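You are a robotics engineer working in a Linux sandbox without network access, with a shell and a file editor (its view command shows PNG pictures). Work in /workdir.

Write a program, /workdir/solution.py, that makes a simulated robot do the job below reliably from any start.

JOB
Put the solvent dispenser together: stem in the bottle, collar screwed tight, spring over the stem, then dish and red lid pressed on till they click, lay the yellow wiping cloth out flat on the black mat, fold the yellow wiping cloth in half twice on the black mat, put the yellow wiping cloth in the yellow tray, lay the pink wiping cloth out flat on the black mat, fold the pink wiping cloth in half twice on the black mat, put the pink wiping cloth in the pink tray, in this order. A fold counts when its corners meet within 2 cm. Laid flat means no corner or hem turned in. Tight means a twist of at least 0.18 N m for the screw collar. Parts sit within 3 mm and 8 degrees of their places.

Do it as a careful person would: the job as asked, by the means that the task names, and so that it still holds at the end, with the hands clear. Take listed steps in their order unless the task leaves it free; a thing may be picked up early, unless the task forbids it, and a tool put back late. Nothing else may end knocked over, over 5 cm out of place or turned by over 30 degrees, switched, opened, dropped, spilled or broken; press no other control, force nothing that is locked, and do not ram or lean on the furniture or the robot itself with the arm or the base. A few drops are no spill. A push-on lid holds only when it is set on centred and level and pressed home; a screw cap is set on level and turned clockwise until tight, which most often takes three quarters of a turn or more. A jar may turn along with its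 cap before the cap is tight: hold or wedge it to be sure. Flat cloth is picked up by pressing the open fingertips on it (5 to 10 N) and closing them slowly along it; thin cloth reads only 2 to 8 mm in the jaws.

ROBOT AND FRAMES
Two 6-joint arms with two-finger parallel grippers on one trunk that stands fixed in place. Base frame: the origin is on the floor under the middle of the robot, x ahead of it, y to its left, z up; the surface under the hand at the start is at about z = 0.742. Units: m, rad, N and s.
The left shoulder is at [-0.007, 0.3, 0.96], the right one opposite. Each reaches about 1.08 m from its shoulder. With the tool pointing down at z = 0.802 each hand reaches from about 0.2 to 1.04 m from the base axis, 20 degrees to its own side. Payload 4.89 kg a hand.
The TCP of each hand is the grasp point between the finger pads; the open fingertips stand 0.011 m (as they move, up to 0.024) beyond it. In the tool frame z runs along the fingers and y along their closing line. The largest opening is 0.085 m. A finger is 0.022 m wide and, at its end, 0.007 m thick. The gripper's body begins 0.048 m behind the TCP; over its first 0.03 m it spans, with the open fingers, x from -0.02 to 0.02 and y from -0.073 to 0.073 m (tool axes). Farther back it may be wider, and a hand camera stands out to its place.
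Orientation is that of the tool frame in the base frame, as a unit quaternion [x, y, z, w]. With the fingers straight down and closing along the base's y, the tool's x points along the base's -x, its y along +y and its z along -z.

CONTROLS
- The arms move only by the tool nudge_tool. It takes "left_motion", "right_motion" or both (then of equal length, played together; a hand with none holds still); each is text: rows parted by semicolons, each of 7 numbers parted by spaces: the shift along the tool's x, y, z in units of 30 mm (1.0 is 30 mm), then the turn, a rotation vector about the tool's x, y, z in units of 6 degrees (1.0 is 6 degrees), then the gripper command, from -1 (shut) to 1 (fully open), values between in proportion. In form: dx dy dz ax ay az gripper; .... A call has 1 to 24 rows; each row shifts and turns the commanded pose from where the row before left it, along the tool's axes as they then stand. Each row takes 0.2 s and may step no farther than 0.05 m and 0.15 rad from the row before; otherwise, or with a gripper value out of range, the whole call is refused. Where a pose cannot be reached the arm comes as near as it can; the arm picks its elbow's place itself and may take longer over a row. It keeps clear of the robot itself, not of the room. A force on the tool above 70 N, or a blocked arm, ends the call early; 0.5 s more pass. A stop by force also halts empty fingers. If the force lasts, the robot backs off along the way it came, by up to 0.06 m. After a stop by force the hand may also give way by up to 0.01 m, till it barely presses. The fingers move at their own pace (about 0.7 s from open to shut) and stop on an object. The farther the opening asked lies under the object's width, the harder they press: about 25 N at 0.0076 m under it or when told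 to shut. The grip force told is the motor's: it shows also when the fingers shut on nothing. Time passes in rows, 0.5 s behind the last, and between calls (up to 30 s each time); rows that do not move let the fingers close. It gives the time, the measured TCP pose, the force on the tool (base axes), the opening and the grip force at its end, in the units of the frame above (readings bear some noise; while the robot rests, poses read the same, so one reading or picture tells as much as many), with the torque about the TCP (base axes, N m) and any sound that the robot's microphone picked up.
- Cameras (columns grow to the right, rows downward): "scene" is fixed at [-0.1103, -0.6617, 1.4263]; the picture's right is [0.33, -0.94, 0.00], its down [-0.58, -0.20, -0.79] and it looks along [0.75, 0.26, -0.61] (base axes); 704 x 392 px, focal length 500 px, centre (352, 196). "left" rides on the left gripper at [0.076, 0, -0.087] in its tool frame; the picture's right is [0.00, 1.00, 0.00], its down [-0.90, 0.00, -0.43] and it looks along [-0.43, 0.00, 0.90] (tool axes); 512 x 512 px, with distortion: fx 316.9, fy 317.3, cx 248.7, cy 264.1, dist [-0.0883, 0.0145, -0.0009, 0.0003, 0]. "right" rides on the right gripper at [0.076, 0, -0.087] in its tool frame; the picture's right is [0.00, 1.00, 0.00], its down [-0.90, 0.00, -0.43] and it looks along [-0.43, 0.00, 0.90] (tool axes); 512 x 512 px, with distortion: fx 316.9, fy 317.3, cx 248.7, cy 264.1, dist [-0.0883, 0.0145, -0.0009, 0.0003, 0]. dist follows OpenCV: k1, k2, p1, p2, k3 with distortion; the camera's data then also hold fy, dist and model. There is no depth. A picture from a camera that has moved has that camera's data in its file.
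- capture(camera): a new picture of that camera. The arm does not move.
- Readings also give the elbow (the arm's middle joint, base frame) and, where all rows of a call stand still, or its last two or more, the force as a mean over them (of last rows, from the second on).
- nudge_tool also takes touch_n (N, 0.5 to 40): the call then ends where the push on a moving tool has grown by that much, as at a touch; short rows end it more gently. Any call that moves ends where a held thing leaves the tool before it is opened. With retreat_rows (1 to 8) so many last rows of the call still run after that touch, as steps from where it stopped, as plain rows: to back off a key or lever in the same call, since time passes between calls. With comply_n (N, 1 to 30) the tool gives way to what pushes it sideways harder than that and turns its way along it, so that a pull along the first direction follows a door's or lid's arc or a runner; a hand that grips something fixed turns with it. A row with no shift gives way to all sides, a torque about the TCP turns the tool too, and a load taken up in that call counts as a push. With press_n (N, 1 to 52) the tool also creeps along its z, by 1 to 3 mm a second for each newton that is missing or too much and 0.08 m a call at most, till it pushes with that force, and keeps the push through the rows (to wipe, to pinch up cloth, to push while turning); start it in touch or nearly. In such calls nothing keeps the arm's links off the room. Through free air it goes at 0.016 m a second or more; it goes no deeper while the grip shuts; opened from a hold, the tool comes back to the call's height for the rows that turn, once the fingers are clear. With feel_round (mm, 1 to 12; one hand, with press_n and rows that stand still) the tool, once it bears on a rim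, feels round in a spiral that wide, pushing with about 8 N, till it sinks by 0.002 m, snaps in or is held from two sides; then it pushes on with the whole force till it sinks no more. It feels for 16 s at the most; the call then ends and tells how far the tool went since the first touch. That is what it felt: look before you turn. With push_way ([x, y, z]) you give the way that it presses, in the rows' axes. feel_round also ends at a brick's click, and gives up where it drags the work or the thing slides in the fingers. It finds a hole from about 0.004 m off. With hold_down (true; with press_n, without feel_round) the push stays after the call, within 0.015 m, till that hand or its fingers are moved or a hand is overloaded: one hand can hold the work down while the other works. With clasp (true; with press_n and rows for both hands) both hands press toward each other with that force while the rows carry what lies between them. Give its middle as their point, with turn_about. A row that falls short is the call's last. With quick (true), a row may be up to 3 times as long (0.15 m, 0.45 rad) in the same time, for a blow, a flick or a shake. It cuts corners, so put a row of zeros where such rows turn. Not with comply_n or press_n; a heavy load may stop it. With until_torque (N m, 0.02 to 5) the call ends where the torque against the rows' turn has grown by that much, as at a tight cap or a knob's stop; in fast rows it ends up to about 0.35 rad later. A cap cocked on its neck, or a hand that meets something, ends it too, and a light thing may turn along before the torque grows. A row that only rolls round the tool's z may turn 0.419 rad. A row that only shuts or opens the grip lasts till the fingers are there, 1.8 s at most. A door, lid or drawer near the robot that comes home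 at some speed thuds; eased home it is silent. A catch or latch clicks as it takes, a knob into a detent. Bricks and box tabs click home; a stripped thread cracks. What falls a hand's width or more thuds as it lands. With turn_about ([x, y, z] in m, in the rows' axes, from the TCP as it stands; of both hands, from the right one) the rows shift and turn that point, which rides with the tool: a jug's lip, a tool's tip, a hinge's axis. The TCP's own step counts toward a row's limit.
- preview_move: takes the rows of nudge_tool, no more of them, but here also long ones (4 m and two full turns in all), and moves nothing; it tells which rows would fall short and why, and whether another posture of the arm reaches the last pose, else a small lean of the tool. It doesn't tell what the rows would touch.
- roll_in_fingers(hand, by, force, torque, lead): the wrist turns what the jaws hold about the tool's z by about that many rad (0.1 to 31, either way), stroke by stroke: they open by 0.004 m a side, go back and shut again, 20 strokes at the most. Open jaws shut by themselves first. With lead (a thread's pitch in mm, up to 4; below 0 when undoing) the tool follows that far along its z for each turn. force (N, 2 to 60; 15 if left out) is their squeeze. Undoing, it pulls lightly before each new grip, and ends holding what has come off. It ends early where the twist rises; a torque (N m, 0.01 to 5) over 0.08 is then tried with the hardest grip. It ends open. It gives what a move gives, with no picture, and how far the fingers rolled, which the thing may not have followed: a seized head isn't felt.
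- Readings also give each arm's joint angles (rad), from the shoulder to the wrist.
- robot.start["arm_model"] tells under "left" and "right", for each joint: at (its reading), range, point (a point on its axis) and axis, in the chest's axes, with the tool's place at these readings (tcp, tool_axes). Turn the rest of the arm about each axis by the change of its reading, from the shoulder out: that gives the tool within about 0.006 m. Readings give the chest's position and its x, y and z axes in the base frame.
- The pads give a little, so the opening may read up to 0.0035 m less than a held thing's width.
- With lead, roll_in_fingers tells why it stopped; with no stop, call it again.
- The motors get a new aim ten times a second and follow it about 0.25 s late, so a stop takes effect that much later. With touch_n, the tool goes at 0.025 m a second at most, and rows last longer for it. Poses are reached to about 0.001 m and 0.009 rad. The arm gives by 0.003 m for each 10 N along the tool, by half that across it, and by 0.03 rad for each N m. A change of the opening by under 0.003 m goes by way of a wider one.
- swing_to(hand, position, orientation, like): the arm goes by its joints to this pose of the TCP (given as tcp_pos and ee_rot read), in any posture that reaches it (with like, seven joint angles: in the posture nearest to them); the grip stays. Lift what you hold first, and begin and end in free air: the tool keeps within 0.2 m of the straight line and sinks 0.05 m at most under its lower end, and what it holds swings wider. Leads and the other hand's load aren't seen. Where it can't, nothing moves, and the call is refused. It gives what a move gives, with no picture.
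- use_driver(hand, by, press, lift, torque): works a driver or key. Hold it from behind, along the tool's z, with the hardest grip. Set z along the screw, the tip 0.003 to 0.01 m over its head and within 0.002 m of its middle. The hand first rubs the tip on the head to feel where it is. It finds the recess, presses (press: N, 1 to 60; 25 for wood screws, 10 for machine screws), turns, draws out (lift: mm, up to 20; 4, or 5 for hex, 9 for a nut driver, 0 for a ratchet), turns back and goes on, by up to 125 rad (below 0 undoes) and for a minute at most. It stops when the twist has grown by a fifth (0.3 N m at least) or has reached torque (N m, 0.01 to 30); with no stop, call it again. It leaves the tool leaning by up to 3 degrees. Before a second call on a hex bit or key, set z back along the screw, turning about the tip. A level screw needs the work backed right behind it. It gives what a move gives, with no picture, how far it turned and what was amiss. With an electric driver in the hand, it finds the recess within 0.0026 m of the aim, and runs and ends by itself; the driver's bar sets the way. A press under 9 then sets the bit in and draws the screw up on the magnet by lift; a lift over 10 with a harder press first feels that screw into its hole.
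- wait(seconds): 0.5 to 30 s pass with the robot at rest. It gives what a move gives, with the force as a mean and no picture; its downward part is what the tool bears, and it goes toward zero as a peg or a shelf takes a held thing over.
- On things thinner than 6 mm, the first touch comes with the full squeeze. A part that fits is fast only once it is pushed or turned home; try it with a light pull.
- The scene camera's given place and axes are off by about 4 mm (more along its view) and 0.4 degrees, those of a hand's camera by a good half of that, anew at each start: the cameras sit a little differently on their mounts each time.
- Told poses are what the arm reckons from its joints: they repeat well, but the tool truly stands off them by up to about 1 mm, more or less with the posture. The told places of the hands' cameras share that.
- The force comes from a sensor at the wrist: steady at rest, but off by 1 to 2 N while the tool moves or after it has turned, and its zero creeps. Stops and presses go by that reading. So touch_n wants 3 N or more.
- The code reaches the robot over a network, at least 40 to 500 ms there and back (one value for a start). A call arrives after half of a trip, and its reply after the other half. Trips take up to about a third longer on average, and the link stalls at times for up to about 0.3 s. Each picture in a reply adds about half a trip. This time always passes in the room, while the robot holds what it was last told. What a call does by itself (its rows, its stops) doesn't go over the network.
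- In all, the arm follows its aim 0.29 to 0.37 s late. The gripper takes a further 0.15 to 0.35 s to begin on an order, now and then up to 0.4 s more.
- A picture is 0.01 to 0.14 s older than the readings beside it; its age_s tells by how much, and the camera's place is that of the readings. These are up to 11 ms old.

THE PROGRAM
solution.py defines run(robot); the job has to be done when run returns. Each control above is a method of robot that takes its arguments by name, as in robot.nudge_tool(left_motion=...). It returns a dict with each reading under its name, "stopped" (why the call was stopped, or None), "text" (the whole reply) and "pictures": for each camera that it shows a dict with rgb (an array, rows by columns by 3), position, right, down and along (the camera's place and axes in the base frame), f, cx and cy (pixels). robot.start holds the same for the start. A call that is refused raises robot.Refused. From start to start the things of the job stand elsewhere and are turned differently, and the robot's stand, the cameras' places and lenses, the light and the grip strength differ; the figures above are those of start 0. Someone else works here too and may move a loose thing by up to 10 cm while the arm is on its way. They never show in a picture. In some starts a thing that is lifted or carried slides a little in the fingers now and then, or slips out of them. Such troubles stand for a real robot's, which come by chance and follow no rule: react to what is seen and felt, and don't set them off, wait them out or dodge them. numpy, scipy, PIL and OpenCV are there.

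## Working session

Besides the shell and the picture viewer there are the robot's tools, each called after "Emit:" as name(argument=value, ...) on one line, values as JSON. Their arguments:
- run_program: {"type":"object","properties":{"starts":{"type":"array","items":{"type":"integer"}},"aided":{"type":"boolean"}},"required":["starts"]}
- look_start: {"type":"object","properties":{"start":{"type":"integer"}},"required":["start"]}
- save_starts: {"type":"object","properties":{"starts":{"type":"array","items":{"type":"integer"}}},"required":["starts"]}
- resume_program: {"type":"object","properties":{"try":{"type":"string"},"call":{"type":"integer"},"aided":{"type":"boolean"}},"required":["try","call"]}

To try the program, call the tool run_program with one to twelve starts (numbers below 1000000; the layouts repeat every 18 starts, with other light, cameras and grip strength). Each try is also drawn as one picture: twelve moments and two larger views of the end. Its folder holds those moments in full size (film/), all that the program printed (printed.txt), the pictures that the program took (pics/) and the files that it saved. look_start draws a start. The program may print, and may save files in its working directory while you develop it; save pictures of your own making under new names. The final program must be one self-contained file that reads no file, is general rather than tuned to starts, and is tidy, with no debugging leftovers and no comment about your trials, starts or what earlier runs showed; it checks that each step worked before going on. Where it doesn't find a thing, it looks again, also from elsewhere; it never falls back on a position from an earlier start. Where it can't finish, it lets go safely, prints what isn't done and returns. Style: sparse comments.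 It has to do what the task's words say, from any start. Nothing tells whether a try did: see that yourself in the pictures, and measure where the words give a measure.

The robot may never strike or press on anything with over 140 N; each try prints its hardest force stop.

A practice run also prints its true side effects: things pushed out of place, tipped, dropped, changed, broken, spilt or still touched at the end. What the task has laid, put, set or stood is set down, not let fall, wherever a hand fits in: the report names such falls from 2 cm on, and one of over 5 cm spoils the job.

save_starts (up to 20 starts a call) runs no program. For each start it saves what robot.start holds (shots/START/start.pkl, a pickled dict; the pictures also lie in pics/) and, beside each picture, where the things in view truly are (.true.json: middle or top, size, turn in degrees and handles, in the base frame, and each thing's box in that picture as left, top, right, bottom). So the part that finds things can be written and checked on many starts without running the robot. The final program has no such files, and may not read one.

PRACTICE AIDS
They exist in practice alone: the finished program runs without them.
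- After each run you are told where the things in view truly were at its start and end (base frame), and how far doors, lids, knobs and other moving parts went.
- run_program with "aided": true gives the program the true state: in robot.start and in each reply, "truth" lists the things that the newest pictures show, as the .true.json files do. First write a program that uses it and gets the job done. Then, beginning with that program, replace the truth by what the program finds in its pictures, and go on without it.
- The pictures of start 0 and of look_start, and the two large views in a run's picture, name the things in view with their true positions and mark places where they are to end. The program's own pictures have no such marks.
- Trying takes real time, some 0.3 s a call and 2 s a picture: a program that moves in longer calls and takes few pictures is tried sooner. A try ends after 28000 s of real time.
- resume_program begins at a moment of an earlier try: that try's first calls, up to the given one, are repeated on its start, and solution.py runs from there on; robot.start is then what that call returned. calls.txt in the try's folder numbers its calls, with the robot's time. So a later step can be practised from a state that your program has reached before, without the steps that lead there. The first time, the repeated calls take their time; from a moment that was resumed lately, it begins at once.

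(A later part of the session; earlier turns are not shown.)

```bash
cd /workdir && cat src/base.py src/rig.py
```

```text
import math

import cv2
import numpy as np
from scipy import ndimage
from scipy.optimize import least_squares
from scipy.spatial.transform import Rotation

TABLE_Z = 0.740
MAT_Z = 0.742
MAT_SIDE = 0.35
TABLE_TINT = np.array([0.86, 1.0, 0.865])
UP = np.array([0.0, 0.0, 1.0])
GAP_MAX = 0.085
GIVE = 0.0003
HANDS = ("left", "right")
FINGER_OUTLINE = ((0, 450), (140, 450), (95, 345), (95, 295), (145, 295), (265, 385), (265, 515), (0, 515))


class Trouble(Exception):
    """A step did not work."""


def vec(*v):
    return np.array(v, float)


def unit(v):
    v = np.asarray(v, float)
    return v / (np.linalg.norm(v) + 1e-12)


def norm(v):
    return float(np.linalg.norm(v))


def at(p, z):
    return vec(p[0], p[1], z)


def heading(a):
    return vec(math.cos(a), math.sin(a), 0.0)


def bearing(v):
    return math.atan2(v[1], v[0])


def wrap(a):
    return (a + math.pi) % (2 * math.pi) - math.pi


def turn(rv):
    return Rotation.from_rotvec(rv).as_matrix()


def rotvec(R):
    return Rotation.from_matrix(R).as_rotvec()


def down(yaw=0.0, pitch=0.0, roll=0.0):
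    """Tool orientation: fingers down, the camera looking along yaw; pitch lifts the fingers that way."""
    return turn(UP * yaw) @ turn(vec(0, -pitch, 0)) @ turn(vec(roll, 0, 0)) @ np.diag([-1.0, 1.0, -1.0])


def angles(R):
    """The yaw, pitch and roll from which down() makes R."""
    M = R @ np.diag([-1.0, 1.0, -1.0])
    return vec(math.atan2(M[1, 0], M[0, 0]), math.asin(np.clip(M[2, 0], -1, 1)), math.atan2(M[2, 1], M[2, 2]))


def tip_length(opening):
    """How far the fingertips stand beyond the TCP."""
    return float(np.interp(opening, (0, 0.02, 0.04, 0.06, 0.085), (0.0237, 0.0237, 0.022, 0.0185, 0.0105)))


def lean(R, toward, angle):
    """R, tipped so that the fingers point by angle toward a level direction."""
    return turn(np.cross(-UP, unit(at(toward, 0))) * angle) @ R


def hand_points(opening):
    """Points on the fingers, the gripper's body and the camera, in the tool frame."""
    tip = tip_length(opening)
    out = []
    for back in np.arange(0, 0.075, 0.008):
        outer = np.interp(back, (0.015, 0.06), (opening / 2 + 0.008, 0.05 + 0.27 * opening))
        out += [(x, side * y, tip - back) for x in (-0.013, 0, 0.013) for side in (-1, 1) for y in (opening / 2, outer)]
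    out += [(x, y, -0.048) for x in (-0.02, 0.02) for y in np.linspace(-0.065, 0.065, 9)]
    for a in np.arange(12) * math.pi / 6:
        out += [(0.042 * math.cos(a), 0.042 * math.sin(a), -0.075)]
        out += [(0.076 + r * math.cos(a), r * math.sin(a), -0.075) for r in (0.012, 0.028)]
    return np.array(out)


class Kinematics:
    """Forward and inverse kinematics of one arm."""

    def __init__(self, model, chest):
        keep = [i for i, a in enumerate(model["axis"]) if norm(a) > 0.5]
        self.keep = keep
        self.home = np.array(model["at"])[keep]
        self.range = np.array(model["range"])[keep]
        self.point = np.array(model["point"])[keep] + chest
        self.axis = np.array([unit(model["axis"][i]) for i in keep])
        self.tcp = np.array(model["tcp"]) + chest
        self.tool = Rotation.from_matrix(np.array(model["tool_axes"]).T).as_matrix()
        self.spin = -np.sign(self.axis[-1] @ self.tool[:, 2])

    def forward(self, q):
        R, t = np.eye(3), np.zeros(3)
        points, axes = [], []
        for p, a, d in zip(self.point, self.axis, q - self.home):
            points.append(R @ p + t)
            axes.append(R @ a)
            J = cv2.Rodrigues(a * d)[0]
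            t = t + R @ (p - J @ p)
            R = R @ J
        return R @ self.tcp + t, R @ self.tool, np.array(points), np.array(axes)

    def inverse(self, p, R, q):
        """The joint angles for a pose, followed from q; None if they are out of reach or range."""
        q = np.array(q, float)
        for _ in range(60):
            pc, Rc, points, axes = self.forward(q)
            e = np.r_[p - pc, 0.3 * cv2.Rodrigues(R @ Rc.T)[0].ravel()]
            if norm(e) < 3e-4:
                inside = (q > self.range[:, 0] + 0.04) & (q < self.range[:, 1] - 0.04)
                return q if inside.all() else None
            J = np.vstack([np.cross(axes, pc - points).T, 0.3 * axes.T])
            dq = np.linalg.solve(J.T @ J + 1e-4 * np.eye(6), J.T @ e)
            q += dq * min(1.0, 0.35 / np.abs(dq).max())
            q[2] = max(q[2], 0.02)
        return None


def white_balance(rgb):
    """Colour gains from a picture taken straight down: roughly by the gripper's grey body, then by the table."""
    body = rgb[492:510, 190:320].mean((0, 1)) + 0.5
    gains = body[1] / body
    smooth = cv2.blur(rgb, (5, 5)) * gains + 0.5
    tint = smooth / smooth[..., 1:2]
    table = (np.abs(tint - TABLE_TINT).max(-1) < 0.1) & (smooth[..., 1] > 110)
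    return gains * TABLE_TINT / np.median(tint[table], 0) if table.mean() > 0.02 else gains


class View:
    """One picture with its camera."""

    def __init__(self, data, gains=1.0):
        self.rgb = np.clip(data["rgb"] * gains, 0, 255).astype(np.uint8)
        self.K = np.array([[data["f"], 0, data["cx"]], [0, data.get("fy", data["f"]), data["cy"]], [0, 0, 1.0]])
        self.dist = np.array(data.get("dist", np.zeros(5)), float)
        self.pos = np.array(data["position"], float)
        self.R = Rotation.from_matrix(np.array([data["right"], data["down"], data["along"]]).T).as_matrix()
        self.shades = Shades(self.rgb)
        self.free = np.ones(self.rgb.shape[:2], np.float32)
        for side in (1, -1):
            cv2.fillPoly(self.free, [np.array([(252 + side * u, v) for u, v in FINGER_OUTLINE])], 0)

    def project(self, P):
        P = np.asarray(P, float)
        c = (P - self.pos) @ self.R
        z = np.maximum(c[..., 2], 1e-3)
        x, y = np.clip(c[..., 0] / z, -2, 2), np.clip(c[..., 1] / z, -2, 2)
        k1, k2, p1, p2, k3 = self.dist
        r2 = x * x + y * y
        s = 1 + r2 * (k1 + r2 * (k2 + r2 * k3))
        u = x * s + 2 * p1 * x * y + p2 * (r2 + 2 * x * x)
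        v = y * s + p1 * (r2 + 2 * y * y) + 2 * p2 * x * y
        return np.stack([self.K[0, 0] * u + self.K[0, 2], self.K[1, 1] * v + self.K[1, 2]], -1)

    def rays(self, uv):
        uv = np.asarray(uv, float)
        n = cv2.undistortPointsIter(uv.reshape(-1, 1, 2), self.K, self.dist, None, None, (3, 15, 1e-8)).reshape(-1, 2)
        return (np.c_[n, np.ones(len(n))] @ self.R.T).reshape(uv.shape[:-1] + (3,))

    def on_level(self, uv, z):
        r = self.rays(uv)
        return self.pos + r * ((z - self.pos[2]) / np.minimum(r[..., 2:], -1e-6))

    def sample(self, image, P, how=cv2.INTER_LINEAR):
        uv = self.project(P).astype(np.float32)
        return cv2.remap(image, uv[..., 0], uv[..., 1], how)


class Rig:
    """Moves the arms along paths given in the base frame and takes the pictures."""

    def __init__(self, robot):
        self.robot = robot
        self.now = robot.start
        chest = np.array(robot.start["chest position"])
        self.kin = {h: Kinematics(robot.start["arm_model"][h], chest) for h in HANDS}
        self.opening = {h: self.gap(h) for h in HANDS}
        self.bias = {h: np.zeros(3) for h in HANDS}
        self.gains = {h: white_balance(robot.start["pictures"][h]["rgb"]) for h in HANDS}
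        self.pushing = {h: 0 for h in HANDS}
        self.snaps = self.bumps = 0
        self.wall = math.inf
        self.seed = {h: self.joints(h) for h in HANDS}
        for h in HANDS:
            middle = self.kin[h].inverse(vec(0.62, 0.25 if h == "left" else -0.35, 0.95), down(), self.seed[h])
            self.seed[h] = self.seed[h] if middle is None else middle

    def pose(self, hand):
        return np.array(self.now[hand + "_tcp_pos"]), Rotation.from_quat(self.now[hand + "_ee_rot"]).as_matrix()

    def gap(self, hand):
        return self.now[hand + "_finger_gap"]

    def force(self, hand):
        return np.array(self.now[hand + "_ft_force"])

    def joints(self, hand):
        return np.array(self.now[hand + "_joint angles"])[self.kin[hand].keep]

    def twist(self, hand):
        return self.now[hand + "_torque"][2]

    def call(self, name, **args):
        try:
            self.now = getattr(self.robot, name)(**args)
        except self.robot.Refused as why:
            raise Trouble("a move was refused: %s" % why)
        self.snaps += "snap" in self.now["text"]
        self.bumps += "passed its limit" in (self.now["stopped"] or "")
        if self.bumps > 2:
            self.bumps = 0
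            raise Trouble("the arm keeps running into something")
        return self.now

    def look(self, hand):
        self.shot = self.robot.capture(camera=hand)
        view = View(self.shot["pictures"][hand], self.gains[hand])
        view.pos -= self.pose(hand)[1] @ self.bias[hand]
        return view

    def reaches(self, hand, p, R, opening=GAP_MAX):
        foremost = max((hand_points(opening) @ R[0]).max(), 0.058 - 0.12 * R[0, 2], 0.058 - 0.36 * R[0, 2])
        if p[0] + foremost > self.wall - 0.004:
            return False
        kin = self.kin[hand]
        yaw, pitch, roll = angles(R)
        q = kin.inverse(p, R, self.seed[hand] + vec(0, 0, 0, 0, 0, kin.spin * yaw))
        return q is not None and q[2] > 0.25

    def leaning(self, hand, p, R, opening=GAP_MAX):
        """The pose, leant outward as far as the arm needs to reach it and to stay off the wall."""
        for angle in np.radians(np.arange(0, 60, 3)):
            leant = lean(R, p - self.kin[hand].point[0], angle)
            if self.reaches(hand, p, leant, opening):
                return p, leant
        raise Trouble("a place is out of reach")

    def rows(self, hand, poses):
        p, R = self.pose(hand)
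        out = []
        for p1, R1, opening in poses:
            grip = np.clip(2 * opening / GAP_MAX - 1, -1, 1)
            row = np.r_[R.T @ (p1 - p) / 0.03, rotvec(R.T @ R1) / math.radians(6), grip]
            out.append(" ".join("%.4f" % v for v in row))
            p, R = p1, R1
        return out

    def play(self, paths, step=0.045, swing=0.135, spin=0.4, **options):
        """paths: for each hand, equally many waypoints (position, orientation[, opening]), played together."""
        poses = {h: [] for h in paths}
        last = {h: (self.pose(h)[0], angles(self.pose(h)[1])) for h in paths}
        for marks in zip(*paths.values()):
            goals = {h: (m[0], angles(m[1])) for h, m in zip(paths, marks)}
            count = 1
            for h, (p, e) in goals.items():
                d = np.abs(e - last[h][1])
                way = norm(p - last[h][0])
                most = spin if way + d[1] + d[2] + abs(e[1]) + abs(e[2]) < 1e-6 else swing
                count = max(count, math.ceil(way / step), math.ceil(math.hypot(d[0] + d[2], d[1]) / most))
            for h, m in zip(paths, marks):
                (p0, e0), (p1, e1) = last[h], goals[h]
                if len(m) > 2:
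                    self.opening[h] = m[2]
                poses[h] += [(p0 + t * (p1 - p0), down(*(e0 + t * (e1 - e0))), self.opening[h])
                             for t in np.arange(1, count + 1) / count]
            last = goals
        total = len(next(iter(poses.values())))
        size = math.ceil(total / math.ceil(total / 24))
        rows = {h: self.rows(h, poses[h]) for h in paths}
        for i in range(0, total, size):
            self.call("nudge_tool", **{h + "_motion": ";".join(rows[h][i:i + size]) for h in paths}, **options)
            if self.now["stopped"]:
                break
        return self.now["stopped"]

    def move(self, hand, *marks, **options):
        return self.play({hand: marks}, **options)

    def grip(self, hand, opening):
        self.opening[hand] = opening
        self.call("nudge_tool", **{hand + "_motion": "0 0 0 0 0 0 %.4f" % np.clip(2 * opening / GAP_MAX - 1, -1, 1)})
        return self.gap(hand)

    def press(self, hand, force, rows=3, **options):
        p, R = self.pose(hand)
        self.pushing[hand] = force
        return self.move(hand, *[(p, R)] * rows, press_n=force, push_way=[float(v) for v in R.T @ -UP], **options)

    def roll(self, hand, angle, force):
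        """Turns the tool clockwise round its own axis while it presses."""
        count = math.ceil(angle / 0.25)
        row = "0 0 0 0 0 %.4f -1" % (angle / count / math.radians(6))
        self.call("nudge_tool", **{hand + "_motion": ";".join([row] * count)}, press_n=force)

    def ease(self, hand):
        """Takes the push of the last press off."""
        p, R = self.pose(hand)
        if self.pushing[hand]:
            self.move(hand, (p + UP * GIVE * self.pushing[hand], R))
        self.pushing[hand] = 0
```

```bash
cd /workdir && cat src/cloth.py src/csee.py
```

```text
TIP = tip_length(0)
SIDE_PITCH = math.radians(68)
SIDE_YAW = {"left": -1.35, "right": 1.2}
HOOK = vec(0.5, -0.04, 0)
HANG_Z = 0.915
AHEAD = vec(1, 0, 0)
LEFT = vec(0, 1, 0)


class Cloth:
    """Lays one cloth out, folds it and puts it in its tray."""

    def __init__(self, rig, mat, colour):
        self.rig, self.mat, self.colour = rig, mat, colour

    def tip(self, hand):
        p, R = self.rig.pose(hand)
        return p + R[:, 2] * TIP

    def reach(self, hand, tip, R, square=False):
        """The pose that puts the shut fingertips at tip, leant outward as far as needed; square keeps both level."""
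        out = tip - self.rig.kin[hand].point[0]
        for angle in np.radians(np.arange(0, 60, 3)):
            leant = lean(R, R[:, 0] * (R[:, 0] @ out) if square else out, angle)
            if self.rig.reaches(hand, tip - leant[:, 2] * TIP, leant):
                return tip - leant[:, 2] * TIP, leant
        raise Trouble("a place is out of reach")

    def look_down(self, centre, z=1.06):
        rig = self.rig
        rig.play({"left": [(vec(0.45, 0.15, 1.0), down(-1.1, 0.3), GAP_MAX)],
                  "right": [rig.leaning("right", at(centre + vec(0.01, 0, 0), z), down(0, -0.2)) + (GAP_MAX,)]})
        return find_cloth(rig.look("right"), self.colour, centre, 0.3, self.mat[1] - 0.19)

    def set_on(self, spots, opening):
        """Sets each hand's fingertips down at its (spot, orientation, ...)."""
        rig = self.rig
        low = {}
        for hand, (spot, R, *_) in spots.items():
            p, R = self.reach(hand, at(spot, MAT_Z), R, opening > 0)
            low[hand] = p + UP * (0.001 + 0.011 * abs(R[2, 0])) + R[:, 2] * (TIP - tip_length(opening)), R
        rig.play({h: [(p + UP * 0.09, R, opening), (p + UP * 0.018, R)] for h, (p, R) in low.items()})
        rig.play({h: [pose] for h, pose in low.items()}, step=0.01, touch_n=8)

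    def close(self, drifts, opening, force, steps=5):
        rig = self.rig
        poses = {h: rig.pose(h) for h in drifts}
        rig.play({h: [(p + drifts[h] * k, R, opening * (1 - k)) for k in np.r_[0, np.linspace(0, 1, steps + 1)]] for h, (p, R) in poses.items()}, press_n=force)
        log("closed", opening, force, steps, [(rig.gap(h), rig.force(h)[2]) for h in drifts], rig.now["time_s"])

    def pinch(self, spots, opening=0.05, force=7, steps=5):
        """Pinches the cloth up at each hand's (spot, orientation, drift while closing); true if all hold it."""
        rig = self.rig
        self.set_on(spots, opening)
        self.close({h: s[2] for h, s in spots.items()}, opening, force, steps)
        rig.play({h: [(rig.pose(h)[0] + UP * 0.012, rig.pose(h)[1])] for h in spots})
        log("pinched", [rig.gap(h) for h in spots])
        return all(rig.gap(hand) > 0.001 for hand in spots)

    def pinch_layers(self, spot, R, least, tries, drift=np.zeros(3)):
        rig = self.rig
        self.set_on({"right": (spot, R)}, tries[0][0])
        for k, (opening, force, steps) in enumerate(tries):
            self.close({"right": drift}, opening, force, steps)
            if rig.gap("right") > least:
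                return True
            p, R = rig.pose("right")
            rig.move("right", *[(p - drift * t, R, tries[(k + 1) % len(tries)][0] * t) for t in (0.25, 0.5, 0.75, 1, 1)], press_n=4)
        rig.move("right", (p + UP * 0.1, R))
        return False

    def wipe(self, spots):
        """Draws the cloth along under each hand's shut fingertips: (spot, orientation, shift)."""
        rig = self.rig
        self.set_on(spots, 0)
        poses = {h: rig.pose(h) for h in spots}
        rig.play({h: [(p, R), (p, R), (p + spots[h][2], R)] for h, (p, R) in poses.items()}, step=0.008, press_n=4)
        for h in spots: tell(rig, "wiped", h)
        rig.play({h: [(rig.pose(h)[0] + UP * up, R) for up in (0.02, 0.16)] for h, (p, R) in poses.items()})

    def station(self, hand, away=0.21, z=0.96):
        return at(HOOK - heading(SIDE_YAW[hand]) * away, z), down(SIDE_YAW[hand], SIDE_PITCH), GAP_MAX

    def scan(self, taker, holder):
        """Turns the hanging cloth before the taker's camera."""
        rig = self.rig
        z = rig.pose(holder)[0][2]
        for _ in range(4):
            rig.play({holder: [(at(HOOK, z), down(-1.2))], taker: [self.station(taker)]})
            view = rig.look(taker)
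            mask, low = hanging_mask(view, self.colour, HOOK)
            if mask is not None and (abs(low[2] - HANG_Z) < 0.02 or z in (1.06, 1.31)):
                break
            z = float(np.clip(z - 0.1 if mask is None else z + HANG_Z - low[2], 1.06, 1.31))
        else:
            raise Trouble("the hanging cloth is not seen")
        sights = [(view, mask, -1.2)]
        keep(rig, "scan")
        for yaw in (-0.4, 0.4, 1.2):
            rig.move(holder, *[(at(HOOK, z), down(yaw))] * 2, swing=0.14)
            view = rig.look(taker)
            keep(rig, "scan")
            sights.append((view, hanging_mask(view, self.colour, HOOK)[0], yaw))
        hull = Hull(HOOK, [s for s in sights if s[1] is not None], low[2])
        if hull.low is None:
            raise Trouble("the hanging cloth is not seen")
        log("scan", taker, "len", self.tip(holder)[2] - hull.low, "grip", [round(norm(np.array(k) - self.tip(holder)), 3) for k in ctruth(rig, self.colour)["own_corners"]])
        return hull

    def take(self, taker, holder, hull, up):
        """Grips the hanging cloth at its hem, that far over its lowest corner."""
        rig = self.rig
        way = heading(SIDE_YAW[taker])
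        ends = hull.ends(hull.low + max(up, 0.025))
        lowest = np.mean(hull.ends(hull.low), 0)

        def yaw_for(near, far):
            return wrap(bearing(way) - bearing(far - near))

        def cost(pair):
            awkward = abs(yaw_for(*pair) - 0.25 * SIDE_YAW[holder])
            return awkward + 99 * (awkward > 2.4) + 100 * norm(pair[0] - lowest) * (up < 0.03)

        near, far = min((ends, ends[::-1]), key=cost)
        yaw = yaw_for(near, far)
        aim = (near if up > 0.03 else lowest) + unit(far - near) * (0.024 if up > 0.03 else 0.017)
        R = down(SIDE_YAW[taker], SIDE_PITCH)
        goal = at(HOOK + turn(UP * yaw) @ aim, hull.low + up) - R[:, 2] * TIP
        lowest = at(HOOK + turn(UP * yaw) @ lowest, hull.low)
        rig.play({holder: [(rig.pose(holder)[0], down(yaw))] * 4, taker: [(goal - way * 0.1, R, 0.06 if up > 0.03 else 0.045)] * 4})
        view = rig.look(taker)
        seen = hanging_mask(view, self.colour, lowest)[1]
        if seen is not None and norm(seen - lowest) < 0.06:
            goal = goal + (seen - lowest) * (1 if up < 0.03 else UP)
        log("take", taker, "w", norm(far - near), "yaw", yaw, "fix", None if seen is None else seen - lowest)
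        flip(rig, self.colour, view, "pre", view.project(goal + R[:, 2] * TIP))
        rig.move(taker, (goal - way * 0.08, R), (goal, R), step=0.03)
        gap = rig.grip(taker, 0); log("took", gap, rig.now["time_s"])
        if gap < 0.0008:
            rig.move(taker, (goal - way * 0.12, R, GAP_MAX))
        return gap >= 0.0008

    def both(self, *marks, **options):
        """marks: (left tip, left orientation, right tip, right orientation)."""
        return self.rig.play({"left": [self.reach("left", m[0], m[1]) for m in marks],
                              "right": [self.reach("right", m[2], m[3]) for m in marks]}, **options)

    def level(self, middle, Rl, Rr, slack=0.015):
        """Brings both hands, which hold the cloth, side by side."""
        left, right = self.tip("left"), self.tip("right")
        span = norm(left - right) - slack
        marks = []
        for t in (0.3, 0.65, 1):
            centre = (left + right) / 2 * (1 - t) + middle * t
            side = unit(unit(left - right) * (1 - t) + LEFT * t) * span / 2
            a, b = (down(*(angles(self.rig.pose(h)[1]) * (1 - t) + angles(R) * t)) for h, R in zip(HANDS, (Rl, Rr)))
            marks.append((centre + side, a, centre - side, b))
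        self.both(*marks)

    def hand_over(self, taker, holder):
        rig = self.rig
        self.level(at(HOOK, 1.15), down(-1.1, 0.6), down(1.1, 0.6))
        rig.grip(holder, GAP_MAX)
        p, R = rig.pose(holder)
        rig.move(holder, (p - R[:, 2] * 0.06, R))
        rig.play({holder: [self.station(holder, 0.25, 1.0)], taker: [(at(HOOK, 1.27), down(-1.2))]})

    def stretch(self, most):
        """Draws the hands apart till the cloth is taut; returns their distance."""
        rig = self.rig
        way = self.tip("left") - self.tip("right")
        shift = unit(way) * max(most - norm(way), 0.002) / 2
        (pl, Rl), (pr, Rr) = rig.pose("left"), rig.pose("right")
        taut = rig.play({"left": [(pl + shift, Rl)], "right": [(pr - shift, Rr)]}, step=0.003, touch_n=3)
        log("stretch", norm(way), norm(self.tip("left") - self.tip("right")), bool(taut), rig.force("left"), rig.force("right"))
        return norm(self.tip("left") - self.tip("right")) - 0.006 * bool(taut)

    def spread(self, ends, way, depth, floor=MAT_Z, height=0.006, drag=0.025, last=None):
        """Lays down what hangs that deep from the hands, drawing them along way to their (tip, orientation) in ends."""
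        run = depth + drag
        paths = {}
        for h, (tip, R) in ends.items():
            path = [(-way * back, up) for back, up in ((run, depth + 0.035), (run - 0.02, depth), (run * 0.5, depth * 0.45))]
            path += last[h] if last else [(-way * 0.035, 0.03), (0, height)]
            paths[h] = [self.reach(h, at(tip + shift, floor + up), R) for shift, up in path]
        self.rig.play(paths, step=0.035)

    def let_go(self, shifts, opening=0.04, **options):
        rig = self.rig
        poses = {h: rig.pose(h) + (shift,) for h, shift in shifts.items()}
        rig.play({h: [(p + shift * k, R, opening * min(k, 1)) for k in (0.2, 0.4, 0.6, 0.8, 1, 1.15)] for h, (p, R, shift) in poses.items()}, **options)
        rig.play({h: [(rig.pose(h)[0] + UP * up, R) for up in (0.03, 0.15)] for h, (p, R, _) in poses.items()})

    def pick_up(self, outline, choice):
        rig = self.rig
        corners = sorted(outline.corners(), key=lambda k: k[3])
        _, p, into, _ = corners[choice % len(corners)]
        spot = p + into * 0.04
        yaw = wrap(2 * bearing(into)) / 2
        draw(rig, self.colour, outline, "heap", [spot])
        if not self.pinch({"right": (spot, down(yaw), np.zeros(3))}):
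            return False
        above = at((spot + self.mat + vec(-0.1, 0.15, 0)) / 2, 1.17)
        rig.move("right", self.reach("right", at(spot, 0.92), down(yaw)), self.reach("right", above, down(yaw / 2 - 0.6)), (at(HOOK, 1.2), down(-1.2)))
        return True

    def untangle(self):
        """Passes the hanging cloth from corner to corner, then lays it down doubled, with one hem lying free."""
        rig = self.rig
        holder, taker = "right", "left"
        for turns in range(8):
            hull = self.scan(taker, holder)
            if holder == "left" and (self.tip(holder)[2] - hull.low > 0.255 or turns > 2):
                if self.take(taker, holder, hull, 0.07):
                    break
            elif self.take(taker, holder, hull, 0.014):
                self.hand_over(taker, holder)
                holder, taker = taker, holder
        else:
            raise Trouble("no corner")
        Rl, Rr = down(-1.1, 0.55), down(1.1, 0.55)
        self.level(at(self.mat + vec(-0.1, 0.1, 0), 1.08), Rl, Rr, -0.01)
        side = LEFT * self.stretch(0.35) / 2
        scene(rig, self.colour, "hang")
        end = self.mat + vec(0.08, 0.05, 0)
        self.spread({"left": (end + side, Rl), "right": (end - side, Rr)}, AHEAD, 0.22, height=0.012)
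        self.let_go({"left": LEFT * 0.02, "right": -LEFT * 0.02}, 0.05)

    def relay(self, left, right, kind, flipped=False):
        """Takes the near corners, lets the cloth hang from them and lays it on the mat."""
        rig = self.rig
        along = unit(at(right - left, 0))
        into = np.cross(UP, along)
        w = 0.032
        spots = {}
        for hand, corner, k in (("left", left, 1), ("right", right, -1)):
            for close, aside, yaw in ((along * k, into, bearing(into)), (into, along * k, bearing(along * k)))[kind:]:
                spots[hand] = (corner + close * (0.006 + w / 2) + aside * 0.014, down(yaw), close * w / 2)
                try:
                    self.reach(hand, *spots[hand][:2], True)
                    break
                except Trouble:
                    log("other grip")
        if not self.pinch(spots, w):
            self.let_go({h: -s[2] for h, s in spots.items()}, w)
            return False
        Z = turn(UP * -bearing(into))
        R = {h: Z @ s[1] for h, s in spots.items()}
        out = {h: -unit(Z @ s[2]) for h, s in spots.items()}
        inset = (spots["right"][0] + spots["right"][2] - right) @ into
        self.level(at(self.mat + vec(0.0, 0.03, 0), 1.04), R["left"], R["right"], 0.0)
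        side = LEFT * self.stretch(norm(self.tip("left") - self.tip("right")) + 0.05) / 2
        end = self.mat + AHEAD * (inset - CLOTH_SIDE / 2 - 0.018)
        last = {h: [(AHEAD * (0.002 if kind else 0.02), 0.025), (-out[h] * (0.014 if kind else 0.006), 0.004)] for h in HANDS}
        self.spread({"left": (end + side, R["left"]), "right": (end - side, R["right"])}, -AHEAD, CLOTH_SIDE - inset - 0.005, last=last)
        self.let_go({h: out[h] * (0.034 if kind else 0.024) for h in HANDS}, w, press_n=3)
        return True

    def unroll(self, outline):
        nl, nr, fr, fl = outline.box()
        across, ahead = unit(fl - fr), unit(fl - nl)
        self.wipe({"left": (fl - across * 0.03 - ahead * 0.022, down(-1.2), AHEAD * 0.055), "right": (fr + across * 0.03 - ahead * 0.022, down(1.2), AHEAD * 0.055)})

    def fold_across(self, outline):
        nl, nr, fr, fl = outline.box()
        left, right = (far + unit(near - far) * CLOTH_SIDE / 2 for near, far in ((nl, fl), (nr, fr)))
        across = unit(left - right)
        still = np.zeros(3)
        if not self.pinch({"left": (left - across * 0.025, down(bearing(-across)), still), "right": (right + across * 0.025, down(bearing(across)), still)}, 0.045):
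            raise Trouble("no crease")
        side = LEFT * norm(self.tip("left") - self.tip("right")) / 2
        Rl, Rr = down(-math.pi / 2), down(math.pi / 2)
        self.level(at((left + right) / 2, MAT_Z + 0.15), Rl, Rr, -0.003)
        scene(self.rig, self.colour, "hang")
        end = self.mat + vec(-0.06, 0.0, 0)
        self.spread({"left": (end + side, Rl), "right": (end - side, Rr)}, -AHEAD, 0.115, height=0.008)
        self.let_go({h: -AHEAD * 0.026 for h in HANDS}, 0.03)

    def fold_along(self, outline, tries):
        nl, nr, fr, fl = outline.box()
        centre = (nl + nr + fr + fl) / 4
        across = unit(nl + fl - nr - fr)
        if not self.pinch_layers(centre, down(bearing(across) - math.pi / 2), 0.0055, tries):
            raise Trouble("no crease")
        self.rig.move("right", (at(centre, MAT_Z + 0.17), down()))
        scene(self.rig, self.colour, "hang")
        self.spread({"right": (at(centre, 0) - LEFT * 0.06, down())}, -LEFT, 0.115, height=0.01)
        self.let_go({"right": -LEFT * 0.026}, 0.035)

    def stow(self, outline, tray, kind, tries):
        rig = self.rig
        middle, skew = tray
        nl, nr, fr, fl = outline.box()
        into = unit(nl + fl - nr - fr)
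        yaw = bearing(into) - math.pi / 2
        if kind == 0:
            inset = 0.02
            held = self.pinch_layers((nr + fr) / 2 + into * 0.014, down(yaw, 0, 0.13), 0.006, [(0.044, 8, 5), (0.044, 14, 5)], into * 0.022)
        else:
            inset = 0.07
            held = self.pinch_layers((nr + fr) / 2 + into * inset, down(yaw), 0.012, tries)
        if not held:
            raise Trouble("no packet")
        R = down(skew)
        way = heading(skew - math.pi / 2)
        depth = 0.139 - inset
        end = middle + way * (0.052 if kind == 0 else 0)
        rig.move("right", (rig.pose("right")[0] + UP * 0.165, down(yaw)))
        scene(rig, self.colour, "hang"); log("gap", rig.gap("right"))
        if kind == 1:
            rig.move("right", (at(middle, 0.92), R), (at(middle, 0.744 + 0.014 + TIP), R), step=0.035)
        else:
            rig.move("right", (at(end - way * depth, 0.93), R))
            self.spread({"right": (end, R)}, way, depth - 0.005, 0.744, 0.014, 0.005)
        self.let_go({"right": np.zeros(3)}, 0.05 if kind else 0.028)


CLOTH_SIDE = 0.278
RIM_Z = 0.77


class Outline:
    """The outline of a cloth that lies on the table, counter-clockwise in steps of a millimetre."""

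    def __init__(self, plan, contour):
        self.plan = plan
        self.mask = cv2.drawContours(np.zeros(plan.seen.shape, np.uint8), [contour], 0, 1, -1)
        self.area = cv2.contourArea(contour) * plan.cell ** 2
        self.whole = not (cv2.dilate(self.mask, np.ones((5, 5))) & ~plan.seen).any()
        pts = plan.world(ndimage.gaussian_filter1d(contour[:, 0].astype(float), 1.5, axis=0, mode="wrap"))
        s = np.r_[0, np.cumsum(np.linalg.norm(np.diff(pts, axis=0), axis=1))]
        pts = np.stack([np.interp(np.arange(0, s[-1], 0.001), s, pts[:, k]) for k in range(3)], -1)
        self.points = pts if np.cross(pts, np.roll(pts, -1, 0))[:, 2].sum() > 0 else pts[::-1]
        self.middle = plan.P[self.mask > 0].mean(0)
        self.depth = cv2.distanceTransform(self.mask, cv2.DIST_L2, 5) * plan.cell

    def bend(self, arm):
        a, b = self.points - np.roll(self.points, arm, 0), np.roll(self.points, -arm, 0) - self.points
        return np.arctan2(np.cross(a, b)[:, 2], (a * b).sum(1))

    def inset(self, p):
        """How far inside the outline a point lies."""
        j, i = np.clip(np.round(self.plan.pixel(p)).astype(int), 0, len(self.depth) - 1)
        return float(self.depth[i, j])

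    def box(self):
        """The four corners of the smallest rectangle round the outline: near left, near right, far right, far left."""
        pts = np.array([at(p, MAT_Z) for p in cv2.boxPoints(cv2.minAreaRect(self.points[:, :2].astype(np.float32)))])
        return pts[np.argsort([(bearing(p - pts.mean(0)) - math.pi / 2) % (2 * math.pi) for p in pts])]

    def corners(self):
        """(index, point, way into the cloth, angle) for each corner of the outline."""
        wide = self.bend(35)
        both = wide + self.bend(10)
        out = []
        for i in np.flatnonzero((both == ndimage.maximum_filter1d(both, 31, mode="wrap")) & (wide > 0.7)):
            p = self.points[i]
            a, b = (unit(self.points[(i + k) % len(self.points)] - p) for k in (-45, 45))
            out.append((i, p, unit(a + b), math.acos(np.clip(a @ b, -1, 1))))
        return out

    def hems(self):
        """(misfit, left corner, right corner) for the stretches on the near side that may be a whole hem."""
        out = []
        for i, p, _, a in self.corners():
            for j, q, _, b in self.corners():
                if 0.2 < norm(p - q) < 0.31 and 1.05 < bearing(p - q) < 2.65:
                    between = np.roll(self.points, -i, 0)[:(j - i) % len(self.points)]
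                    bow = np.abs(np.cross(between - p, unit(q - p))[:, 2]).max()
                    skew = abs(a - math.pi / 2) + abs(b - math.pi / 2)
                    out.append((abs(norm(p - q) - CLOTH_SIDE) / 0.02 + bow / 0.02 + skew / 0.4, p, q))
        return sorted(out, key=lambda hem: hem[0])


def find_cloth(view, colour, near, half, least_y):
    plan = Plan(view, near, half, MAT_Z + 0.003, 0.001)
    mask = ((plan.of(getattr(view.shades, colour)) > 0.5) & plan.seen & (plan.P[..., 1] > least_y)).astype(np.uint8)
    mask = cv2.morphologyEx(mask, cv2.MORPH_OPEN, np.ones((3, 3)))
    contours = cv2.findContours(mask, cv2.RETR_EXTERNAL, cv2.CHAIN_APPROX_NONE)[0]
    contour = max(contours, key=cv2.contourArea, default=None)
    return Outline(plan, contour) if contour is not None and cv2.contourArea(contour) > 4000 else None


def find_tray(view, colour, near):
    """The middle of the tray and the bearing of its sides."""
    plan = Plan(view, near, 0.34, RIM_Z, 0.002)
    mask = ((plan.of(getattr(view.shades, colour)) > 0.5) & plan.seen).astype(np.uint8)
    mask = cv2.morphologyEx(mask, cv2.MORPH_OPEN, np.ones((3, 3)))
    for c in cv2.findContours(mask, cv2.RETR_EXTERNAL, cv2.CHAIN_APPROX_NONE)[0]:
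        rect = cv2.minAreaRect(c)
        if all(0.175 < side * plan.cell < 0.225 for side in rect[1]):
            box = plan.world(cv2.boxPoints(rect))
            return box.mean(0), wrap(4 * bearing(box[1] - box[0])) / 4
    return None


def hanging_mask(view, colour, anchor):
    """The pixels of a cloth that hangs at anchor, and about where its lowest point is."""
    mask = cv2.morphologyEx((getattr(view.shades, colour) > 0.35).astype(np.uint8), cv2.MORPH_OPEN, np.ones((2, 2)))
    count, labels, stats, _ = cv2.connectedComponentsWithStats(mask)
    facing = unit(at(anchor - view.pos, 0))
    for label in 1 + np.argsort(-stats[1:, 4])[:4]:
        if stats[label, 4] > 300:
            rays = view.rays(np.argwhere(labels == label)[:, ::-1])
            P = view.pos + rays * (((anchor - view.pos) @ facing) / np.maximum(rays @ facing, 1e-3))[:, None]
            if P[:, 2].max() > view.pos[2] + 0.01 and norm((np.median(P, 0) - anchor)[:2]) < 0.12:
                return labels == label, P[P[:, 2] < P[:, 2].min() + 0.003].mean(0)
    return None, None


class Hull:
    """The room that a hanging cloth can fill, from its outlines at several turns round an upright axis."""

    def __init__(self, axis, sights, low):
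        g = np.arange(-0.12, 0.12, 0.003)
        self.heights = low + np.arange(-0.03, 0.11, 0.003)
        self.grid = np.stack(np.meshgrid(g, g, [0.0]), -1).reshape(-1, 3)
        self.outside = 0
        for view, mask, yaw in sights:
            away = 1 + cv2.distanceTransform((~mask).astype(np.uint8), cv2.DIST_L2, 3)
            P = at(axis, 0) + self.grid @ turn(UP * yaw).T + self.heights[:, None, None] * UP
            pixels = view.sample(away, P)
            metres = np.where(pixels < 0.9, 1, (pixels - 1) * np.linalg.norm(P - view.pos, axis=-1) / view.K[0, 0])
            self.outside = np.maximum(self.outside, metres)
        filled = self.outside.min(1) < 0.004
        self.low = self.heights[np.argmax(filled)] + 0.002 if filled.any() else None

    def ends(self, z):
        """The two ends of the level cut at z, from the axis and at yaw 0."""
        outside = self.outside[np.argmin(np.abs(self.heights - z))]
        pts = self.grid[outside < outside.min() + 0.003]
        middle = pts.mean(0)
        way = np.linalg.svd(pts - middle, full_matrices=False)[2][0]
        along = (pts - middle) @ way
        return pts[along < along.min() + 0.004].mean(0), pts[along > along.max() - 0.004].mean(0)
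```

```bash
cd /workdir && cat src/x8.py src/x9.py src/p.py src/dbg.py src/cdbg.py build.sh r2.py
```

```text
def run(robot):
    rig = Rig(robot)
    var = variant(robot, 72)
    rng = np.random.default_rng(variant(robot, 100000))
    colour = ("yellow", "pink")[var % 2]
    log("var", var, colour)
    mat = np.array(truth(robot.start, "black mat")["top"])
    rig.wall = mat[0] + 0.445
    c = Cloth(rig, mat, colour)
    try:
        o = c.look_down(mat + (vec(-0.05, 0.3, 0) if colour == "yellow" else vec(0.19, 0.3, 0)), 1.02)
        if not c.pick_up(o, var // 2 % 3): return
        c.untangle()
        for n in range(2):
            o = c.look_down(mat)
            hems = o.hems()
            draw(rig, colour, o, "lay", hems[0][1:] if hems else ())
            log("hems", [round(float(h[0]), 1) for h in hems], rig.now["time_s"])
            if o.area > 0.8 * CLOTH_SIDE ** 2: break
            if not hems or hems[0][0] > 6: return
            kind = int(rng.random() < 0.35)
            log("relay", kind, 3)
            c.relay(hems[0][1], hems[0][2], kind)
        else:
            o = c.look_down(mat)
            draw(rig, colour, o, "lay")
        if o.area < 0.8 * CLOTH_SIDE ** 2: return
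        if o.area < 0.98 * CLOTH_SIDE ** 2:
            c.unroll(o)
            o = c.look_down(mat)
            draw(rig, colour, o, "wiped")
        c.fold_across(o)
        o = c.look_down(mat, 1.03)
        draw(rig, colour, o, "fold1")
        tries = [(0.05, 7, 2), (0.05, 12, 5), (0.07, 7, 2), (0.05, 20, 5), (0.05, 12, 1), (0.035, 12, 3)]
        c.fold_along(o, [tries[i] for i in rng.permutation(6)[:4]])
        t = truth(robot.start, colour + " tray")
        tray = np.array(t["top"]), math.radians(t["yaw"] + 90)
        o = c.look_down(mat, 0.97)
        draw(rig, colour, o, "fold2")
        kind = int(rng.random() < 0.4)
        log("stow", kind)
        c.stow(o, tray, kind, [tries[i] for i in rng.permutation(5)[:3]])
        rig.move("right", (at(tray[0], 0.97), down(0, -0.2), GAP_MAX))
        draw(rig, colour, find_cloth(rig.look("right"), colour, tray[0], 0.15, -9), "end")
    except Trouble as t:
        log("TROUBLE", t)

def scoop(c, hand, edge, into, yaw, o, roll0, roll1, travel, force, peek=None, out=0.006):
    rig = c.rig

    def pose(k, z):
        roll = roll0 + (roll1 - roll0) * k
        R = lean(down(yaw), into, roll)
        y = R[:, 1] * np.sign(R[:, 1] @ into)
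        pad = at(edge + into * (travel * k - out), z + 0.007 * abs(math.sin(roll)))
        return pad + y * o * (1 - k) / 2 - R[:, 2] * tip_length(o * (1 - k)), R, o * (1 - k)

    p, R, _ = pose(0, MAT_Z)
    rig.move(hand, (p + UP * 0.07, R, o), (p + UP * 0.015, R))
    rig.move(hand, (p - UP * 0.004, R), step=0.005, touch_n=5)
    z = MAT_Z + rig.pose(hand)[0][2] - p[2]
    log("touch", z - MAT_Z, rig.force(hand))
    for ks in ((0, 0, 0.17, 0.33, 0.5), (0.67, 0.83, 1, 1)):
        rig.move(hand, *[pose(k, z) for k in ks], press_n=force)
        z += rig.pose(hand)[0][2] - pose(ks[-1], z)[0][2]
        log("  at", z - MAT_Z, rig.gap(hand), rig.force(hand))
        if peek: peek()
    return pose


def resumed(robot):
    pics = robot.start.setdefault("pictures", {})
    if "right" not in pics:
        pics["right"] = robot.capture(camera="right")["pictures"]["right"]
    pics.setdefault("left", pics["right"])
    rig = Rig(robot)
    t = robot.capture(camera="scene")
    mat = np.array(truth(t, "black mat")["top"])
    colour = min(("yellow", "pink"), key=lambda k: norm(np.array((truth(t, k + " wiping cloth") or {"centre": [9, 9, 9]})["centre"]) - mat))
    rig.wall = mat[0] + 0.445
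    return rig, mat, colour, Cloth(rig, mat, colour)


def run(robot):
    import os
    rig, mat, colour, c = resumed(robot)
    rng = np.random.default_rng(int.from_bytes(os.urandom(4), "big"))
    P = {k: v[rng.integers(len(v))] for k, v in CHOICES.items()}
    log(P)
    o = find_cloth(rig.look("right"), colour, mat, 0.3, mat[1] - 0.19)
    nl, nr, fr, fl = o.box()
    start, end = (nr + fr) / 2, (nl + fl) / 2
    way = unit(end - start)
    yaw = bearing(way) - math.pi / 2
    rig.move("left", (end + vec(-0.2, 0.16, 0.13), down(-0.8, 0.9), GAP_MAX))

    def peek(tag="peek"):
        v = rig.look("left")
        u = v.project(at(c.tip("right"), (MAT_Z + c.tip("right")[2]) / 2)).astype(int)
        n = int(317 * 0.1 / norm(v.pos - c.tip("right")))
        save(tag, cv2.resize(cv2.getRectSubPix(v.rgb, (2 * n, 2 * n), (int(u[0]), int(u[1])))[::-1, ::-1], (300, 300), interpolation=cv2.INTER_CUBIC))

    t = P["travel"]
    scoop(c, "right", start, way, yaw, t, 0.12, 0.35, t, 8)
    held = t - 0.006
    radius = norm(end - start) / 2 - held
    middle = (start + end) / 2

    def on_arc(a):
        R = lean(down(yaw), way, 0.35 + (P["roll"] - 0.35) * a / math.pi)
        tip = middle - way * (radius - 0.003 * a / math.pi) * math.cos(a) + UP * (P["high"] * radius * math.sin(a) + 0.004 + 0.011 * a / math.pi)
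        return tip - R[:, 2] * TIP, R

    rig.move("right", *[on_arc(a) for a in np.radians((20, 40, 60, 80, 100))])
    rig.move("right", *[on_arc(a) for a in np.radians((120, 140, 160, 170, 180))])
    p, R = rig.pose("right")
    log("gap", rig.gap("right"), ctruth(rig, colour)["own_corners"])
    w = 0.03
    y = R[:, 1] * np.sign(R[:, 1] @ way)
    rig.move("right", *[(p + (way + UP * 2 * abs(y[2])) * w / 2 * k, R, w * k) for k in (0.25, 0.5, 0.75, 1, 1)])
    p, R = rig.pose("right")
    rig.move("right", (p + way * 0.045, R), (p + way * 0.05 + UP * 0.08, R), step=0.012)
    o = c.look_down(mat + vec(0, 0.05, 0), 0.97)
    draw(rig, colour, o, "fold2")
    if o.area > 0.33 * CLOTH_SIDE ** 2: return
    rig.move("left", (end + vec(-0.19, 0.13, 0.12), down(-0.9, 0.95), GAP_MAX))
    for side, v in TESTS:
        log("TEST", side, v)
        nl, nr, fr, fl = o.box()
        edge, other = ((nr + fr) / 2, (nl + fl) / 2) if side == "right" else ((fl + fr) / 2, (nl + nr) / 2)
        way = unit(other - edge)
        yaw = wrap(bearing(way) - math.pi / 2)
        scoop(c, "right", edge, way, yaw, *v, peek=peek)
        tip = c.tip("right")
        R = down(yaw)
        end = edge + way * (v[3] - 0.006)
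        rig.move("right", *[(q + UP * TIP, R) for q in (tip + UP * 0.04 + way * 0.02, at(end + way * 0.14, MAT_Z + 0.155))], step=0.03)
        peek()
        log("  hang", rig.gap("right"), ctruth(rig, colour)["own_corners"])
        rig.move("right", *[(q + UP * TIP, R) for q in (end + way * 0.11 + UP * 0.12, end + way * 0.05 + UP * 0.075, end + way * 0.012 + UP * 0.035, end + UP * 0.012)], step=0.03)
        c.let_go({"right": -way * 0.006}, 0.022)
        rig.move("right", (at(mat + vec(0, 0.05, 0), 0.95), down(0, -0.2), GAP_MAX))
        o = find_cloth(rig.look("right"), colour, mat, 0.3, mat[1] - 0.19)
        draw(rig, colour, o, "end")
CHOICES = dict(travel=(0.045,), roll=(-0.2,), high=(0.75,))
TESTS = [("right", (0.03, 0.6, 0.6, 0.015, 4)), ("right", (0.024, 0.25, 0.4, 0.022, 5)), ("right", (0.035, 0.95, 0.95, 0.02, 4))]


def log(*a):
    with open("log.txt", "a") as f:
        print(*[np.round(x, 4).tolist() if isinstance(x, (np.ndarray, float)) else x for x in a], file=f)


def show(rig, tag="", hand="right"):
    n = rig.now
    extra = {k: v for k, v in n.items() if not k.startswith(("left_", "right_", "chest", "right joints", "left joints", "stopped", "stops so", "hardest")) and k not in ("text", "time_s", "pictures", "truth", "arm_model")}
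    log(tag, hand[0], "t", n["time_s"], "p", n[hand + "_tcp_pos"], "F", n[hand + "_ft_force"], "gap", n[hand + "_finger_gap"], (n["stopped"] or "")[:90], extra or "")


def truth(reply, name):
    for t in reply.get("truth", []):
        if t["name"] == name:
            return t


def variant(robot, n):
    return int(round(robot.start["pictures"]["scene"]["position"][0] * 1e4)) % n


_saved = [0]
def save(tag, im):
    _saved[0] += 1
    cv2.imwrite("v%02d_%s.png" % (_saved[0], tag), im[:, :, ::-1] if im.ndim == 3 else im)


import json
def shot(g, cam, tag):
    r = g.robot.capture(camera=cam)
    d = r["pictures"][cam]
    _saved[0] += 1
    name = "s%02d_%s" % (_saved[0], tag)
    cv2.imwrite(name + ".png", d["rgb"][:, :, ::-1])
    meta = {k: (v.tolist() if isinstance(v, np.ndarray) else v) for k, v in d.items() if k != "rgb"}
    meta["truth"] = r.get("truth", [])
    if cam in HANDS:
        meta["tcp"], meta["tool"] = [x.tolist() for x in g.pose(cam)]
        meta["gap"] = g.gap(cam)
    json.dump(meta, open(name + ".json", "w"), default=str)
    return View(d), r


def tell(rig, tag, h="right"):
    n = rig.now
    log(tag, n["time_s"], n[h + "_tcp_pos"], "yaw %.2f" % angles(rig.pose(h)[1])[0], "F", n[h + "_ft_force"], "Tz", n[h + "_torque"][2], "gap", n[h + "_finger_gap"], ("STOP" + n["stopped"].split(":")[1][:28] if n["stopped"] and ":" in n["stopped"] else n["stopped"] or ""), [l[:120] for l in n["text"].split("\n") if not l.startswith(("left", "right", "time", "chest", "stopped"))] or "")


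def things(rig, *names):
    r = rig.robot.capture(camera="scene")
    log("   ", [(t["name"].split()[-1], t.get("centre"), t.get("yaw"), t.get("tilt")) for t in r.get("truth", []) if any(k in t["name"] for k in names)])


def keep(g, tag):
    cam, d = next(iter(g.shot["pictures"].items()))
    _saved[0] += 1
    name = "s%02d_%s" % (_saved[0], tag)
    cv2.imwrite(name + ".png", d["rgb"][:, :, ::-1])
    meta = {k: (v.tolist() if isinstance(v, np.ndarray) else v) for k, v in d.items() if k != "rgb"}
    meta["truth"] = g.shot.get("truth", [])
    meta["tcp"], meta["tool"] = [x.tolist() for x in g.pose(cam)]
    meta["position"] = (np.array(d["position"]) - g.pose(cam)[1] @ g.bias[cam]).tolist()
    meta["gap"] = g.gap(cam)
    json.dump(meta, open(name + ".json", "w"), default=str)


_plain = Rig.call
def _traced(self, name, **args):
    n = _plain(self, name, **args)
    with open("trace.txt", "a") as f:
        for h in HANDS:
            if h + "_motion" in args or args.get("hand") == h:
                opts = {k: v for k, v in args.items() if "motion" not in k and k not in ("hand", "push_way")}
                print(n["time_s"], h[0], "n%d" % (args.get(h + "_motion", "").count(";") + 1), n[h + "_tcp_pos"], np.round(angles(self.pose(h)[1]), 2).tolist(), "F", n[h + "_ft_force"], "Tz", n[h + "_torque"][2], "gap", n[h + "_finger_gap"], n[h + "_grip_force"], opts or "",
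                      (n["stopped"] or "").split(":")[-1][:45], [l[:200] for l in n["text"].split("\n") if not l.startswith(("left_", "right_", "right joints", "left joints", "time", "chest", "stopped"))] or "", file=f)
    return n
Rig.call = _traced


def inhand(rig, name):
    p, R = rig.pose("right")
    for t in rig.shot.get("truth", []):
        if name in t["name"] and "centre" in t:
            log("inhand", name, (np.array(t["centre"]) - p) @ R, t.get("tilt"))


def ctruth(rig, colour):
    return truth(rig.shot, colour + " wiping cloth")


def draw(rig, colour, o, tag, marks=()):
    t = ctruth(rig, colour)
    keep(rig, tag)
    if t: log("  T", tag, t["own_corners"], t["lies_open"], t["top_z"], {k: v for k, v in t.items() if k not in ("name", "centre", "corners", "top_z", "own_corners", "lies_open", "box")} or "")
    if o is None: return
    pl = o.plan
    im = pl.of(pl.view.rgb).copy()
    px = lambda p: tuple(int(round(x)) for x in pl.pixel(p))
    for i, p, into, ang in o.corners():
        cv2.circle(im, px(p), 5, (0, 255, 255), 1); cv2.putText(im, "%d" % math.degrees(ang), px(p), 0, 0.5, (255, 255, 255), 1)
    for k, c in enumerate(t["own_corners"] if t else []):
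        cv2.circle(im, px(c), 4, ((255, 0, 0), (0, 0, 255))[k % 2], -1)
    for m in marks: cv2.circle(im, px(m), 6, (0, 255, 0), 2)
    cv2.putText(im, "%.2f a%.2f" % (t["lies_open"] if t else -1, o.area / CLOTH_SIDE ** 2), (5, len(im) - 10), 0, 1, (255, 255, 255), 2)
    save(tag, im)


def scene(rig, colour, tag):
    r = rig.robot.capture(camera="scene")
    t = truth(r, colour + " wiping cloth")
    if t: log("  S", tag, t["own_corners"], t["lies_open"], t["top_z"])
    save(tag, r["pictures"]["scene"]["rgb"])


def flip(rig, colour, v, tag, uv=None):
    t = ctruth(rig, colour)
    im = v.rgb.copy()
    for k, c in enumerate(t["own_corners"] if t else []):
        q = tuple(int(x) for x in v.project(c)); cv2.circle(im, q, 4, ((255, 0, 0), (0, 0, 255))[k % 2], -1)
    if uv is not None: cv2.circle(im, (int(uv[0]), int(uv[1])), 7, (0, 255, 255), 1)
    if t: log("  H", tag, t["own_corners"])
    save(tag, im[::-1, ::-1])
#!/bin/bash
# usage: build.sh part1 part2 ...   (concatenates src/*.py into solution.py)
cd /workdir; : > solution.py; for p in "$@"; do cat src/$p.py >> solution.py; done; python3 -m py_compile solution.py && wc -l solution.py
import sys,glob,os,re
from off import *
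# r2.py batch cols size tags...
b,cols,size=sys.argv[1],int(sys.argv[2]),int(sys.argv[3]); tags=sys.argv[4:]
ims=[]
for r in sorted(glob.glob(f'runs/{b}*'),key=lambda s:(s[:8],int(s.split('start')[1]))):
    fs=[f for f in sorted(glob.glob(r+'/v*.png'),key=lambda f:int(re.search(r'/v(\d+)',f).group(1))) if f.split('_')[-1][:-4] in tags][-cols:]
    for k in range(cols):
        a=np.zeros((size,size,3),np.uint8)
        if k<len(fs):
            a=cv2.imread(fs[k])[:,:,::-1]
            if a.shape[0]==a.shape[1] and a.shape[0]>550:
                lab=a[-40:,:220].copy(); a=a[70:-70,70:-70].copy(); a[-40:,:220]=lab
            a=cv2.resize(a,(size,size),interpolation=cv2.INTER_AREA)
            cv2.putText(a,r.split('start')[1]+' '+os.path.basename(fs[k])[1:-4],(2,12),0,.42,(0,255,255),1)
        ims.append(a)
sheet(ims,cols*int(os.environ.get('K',1)))
```

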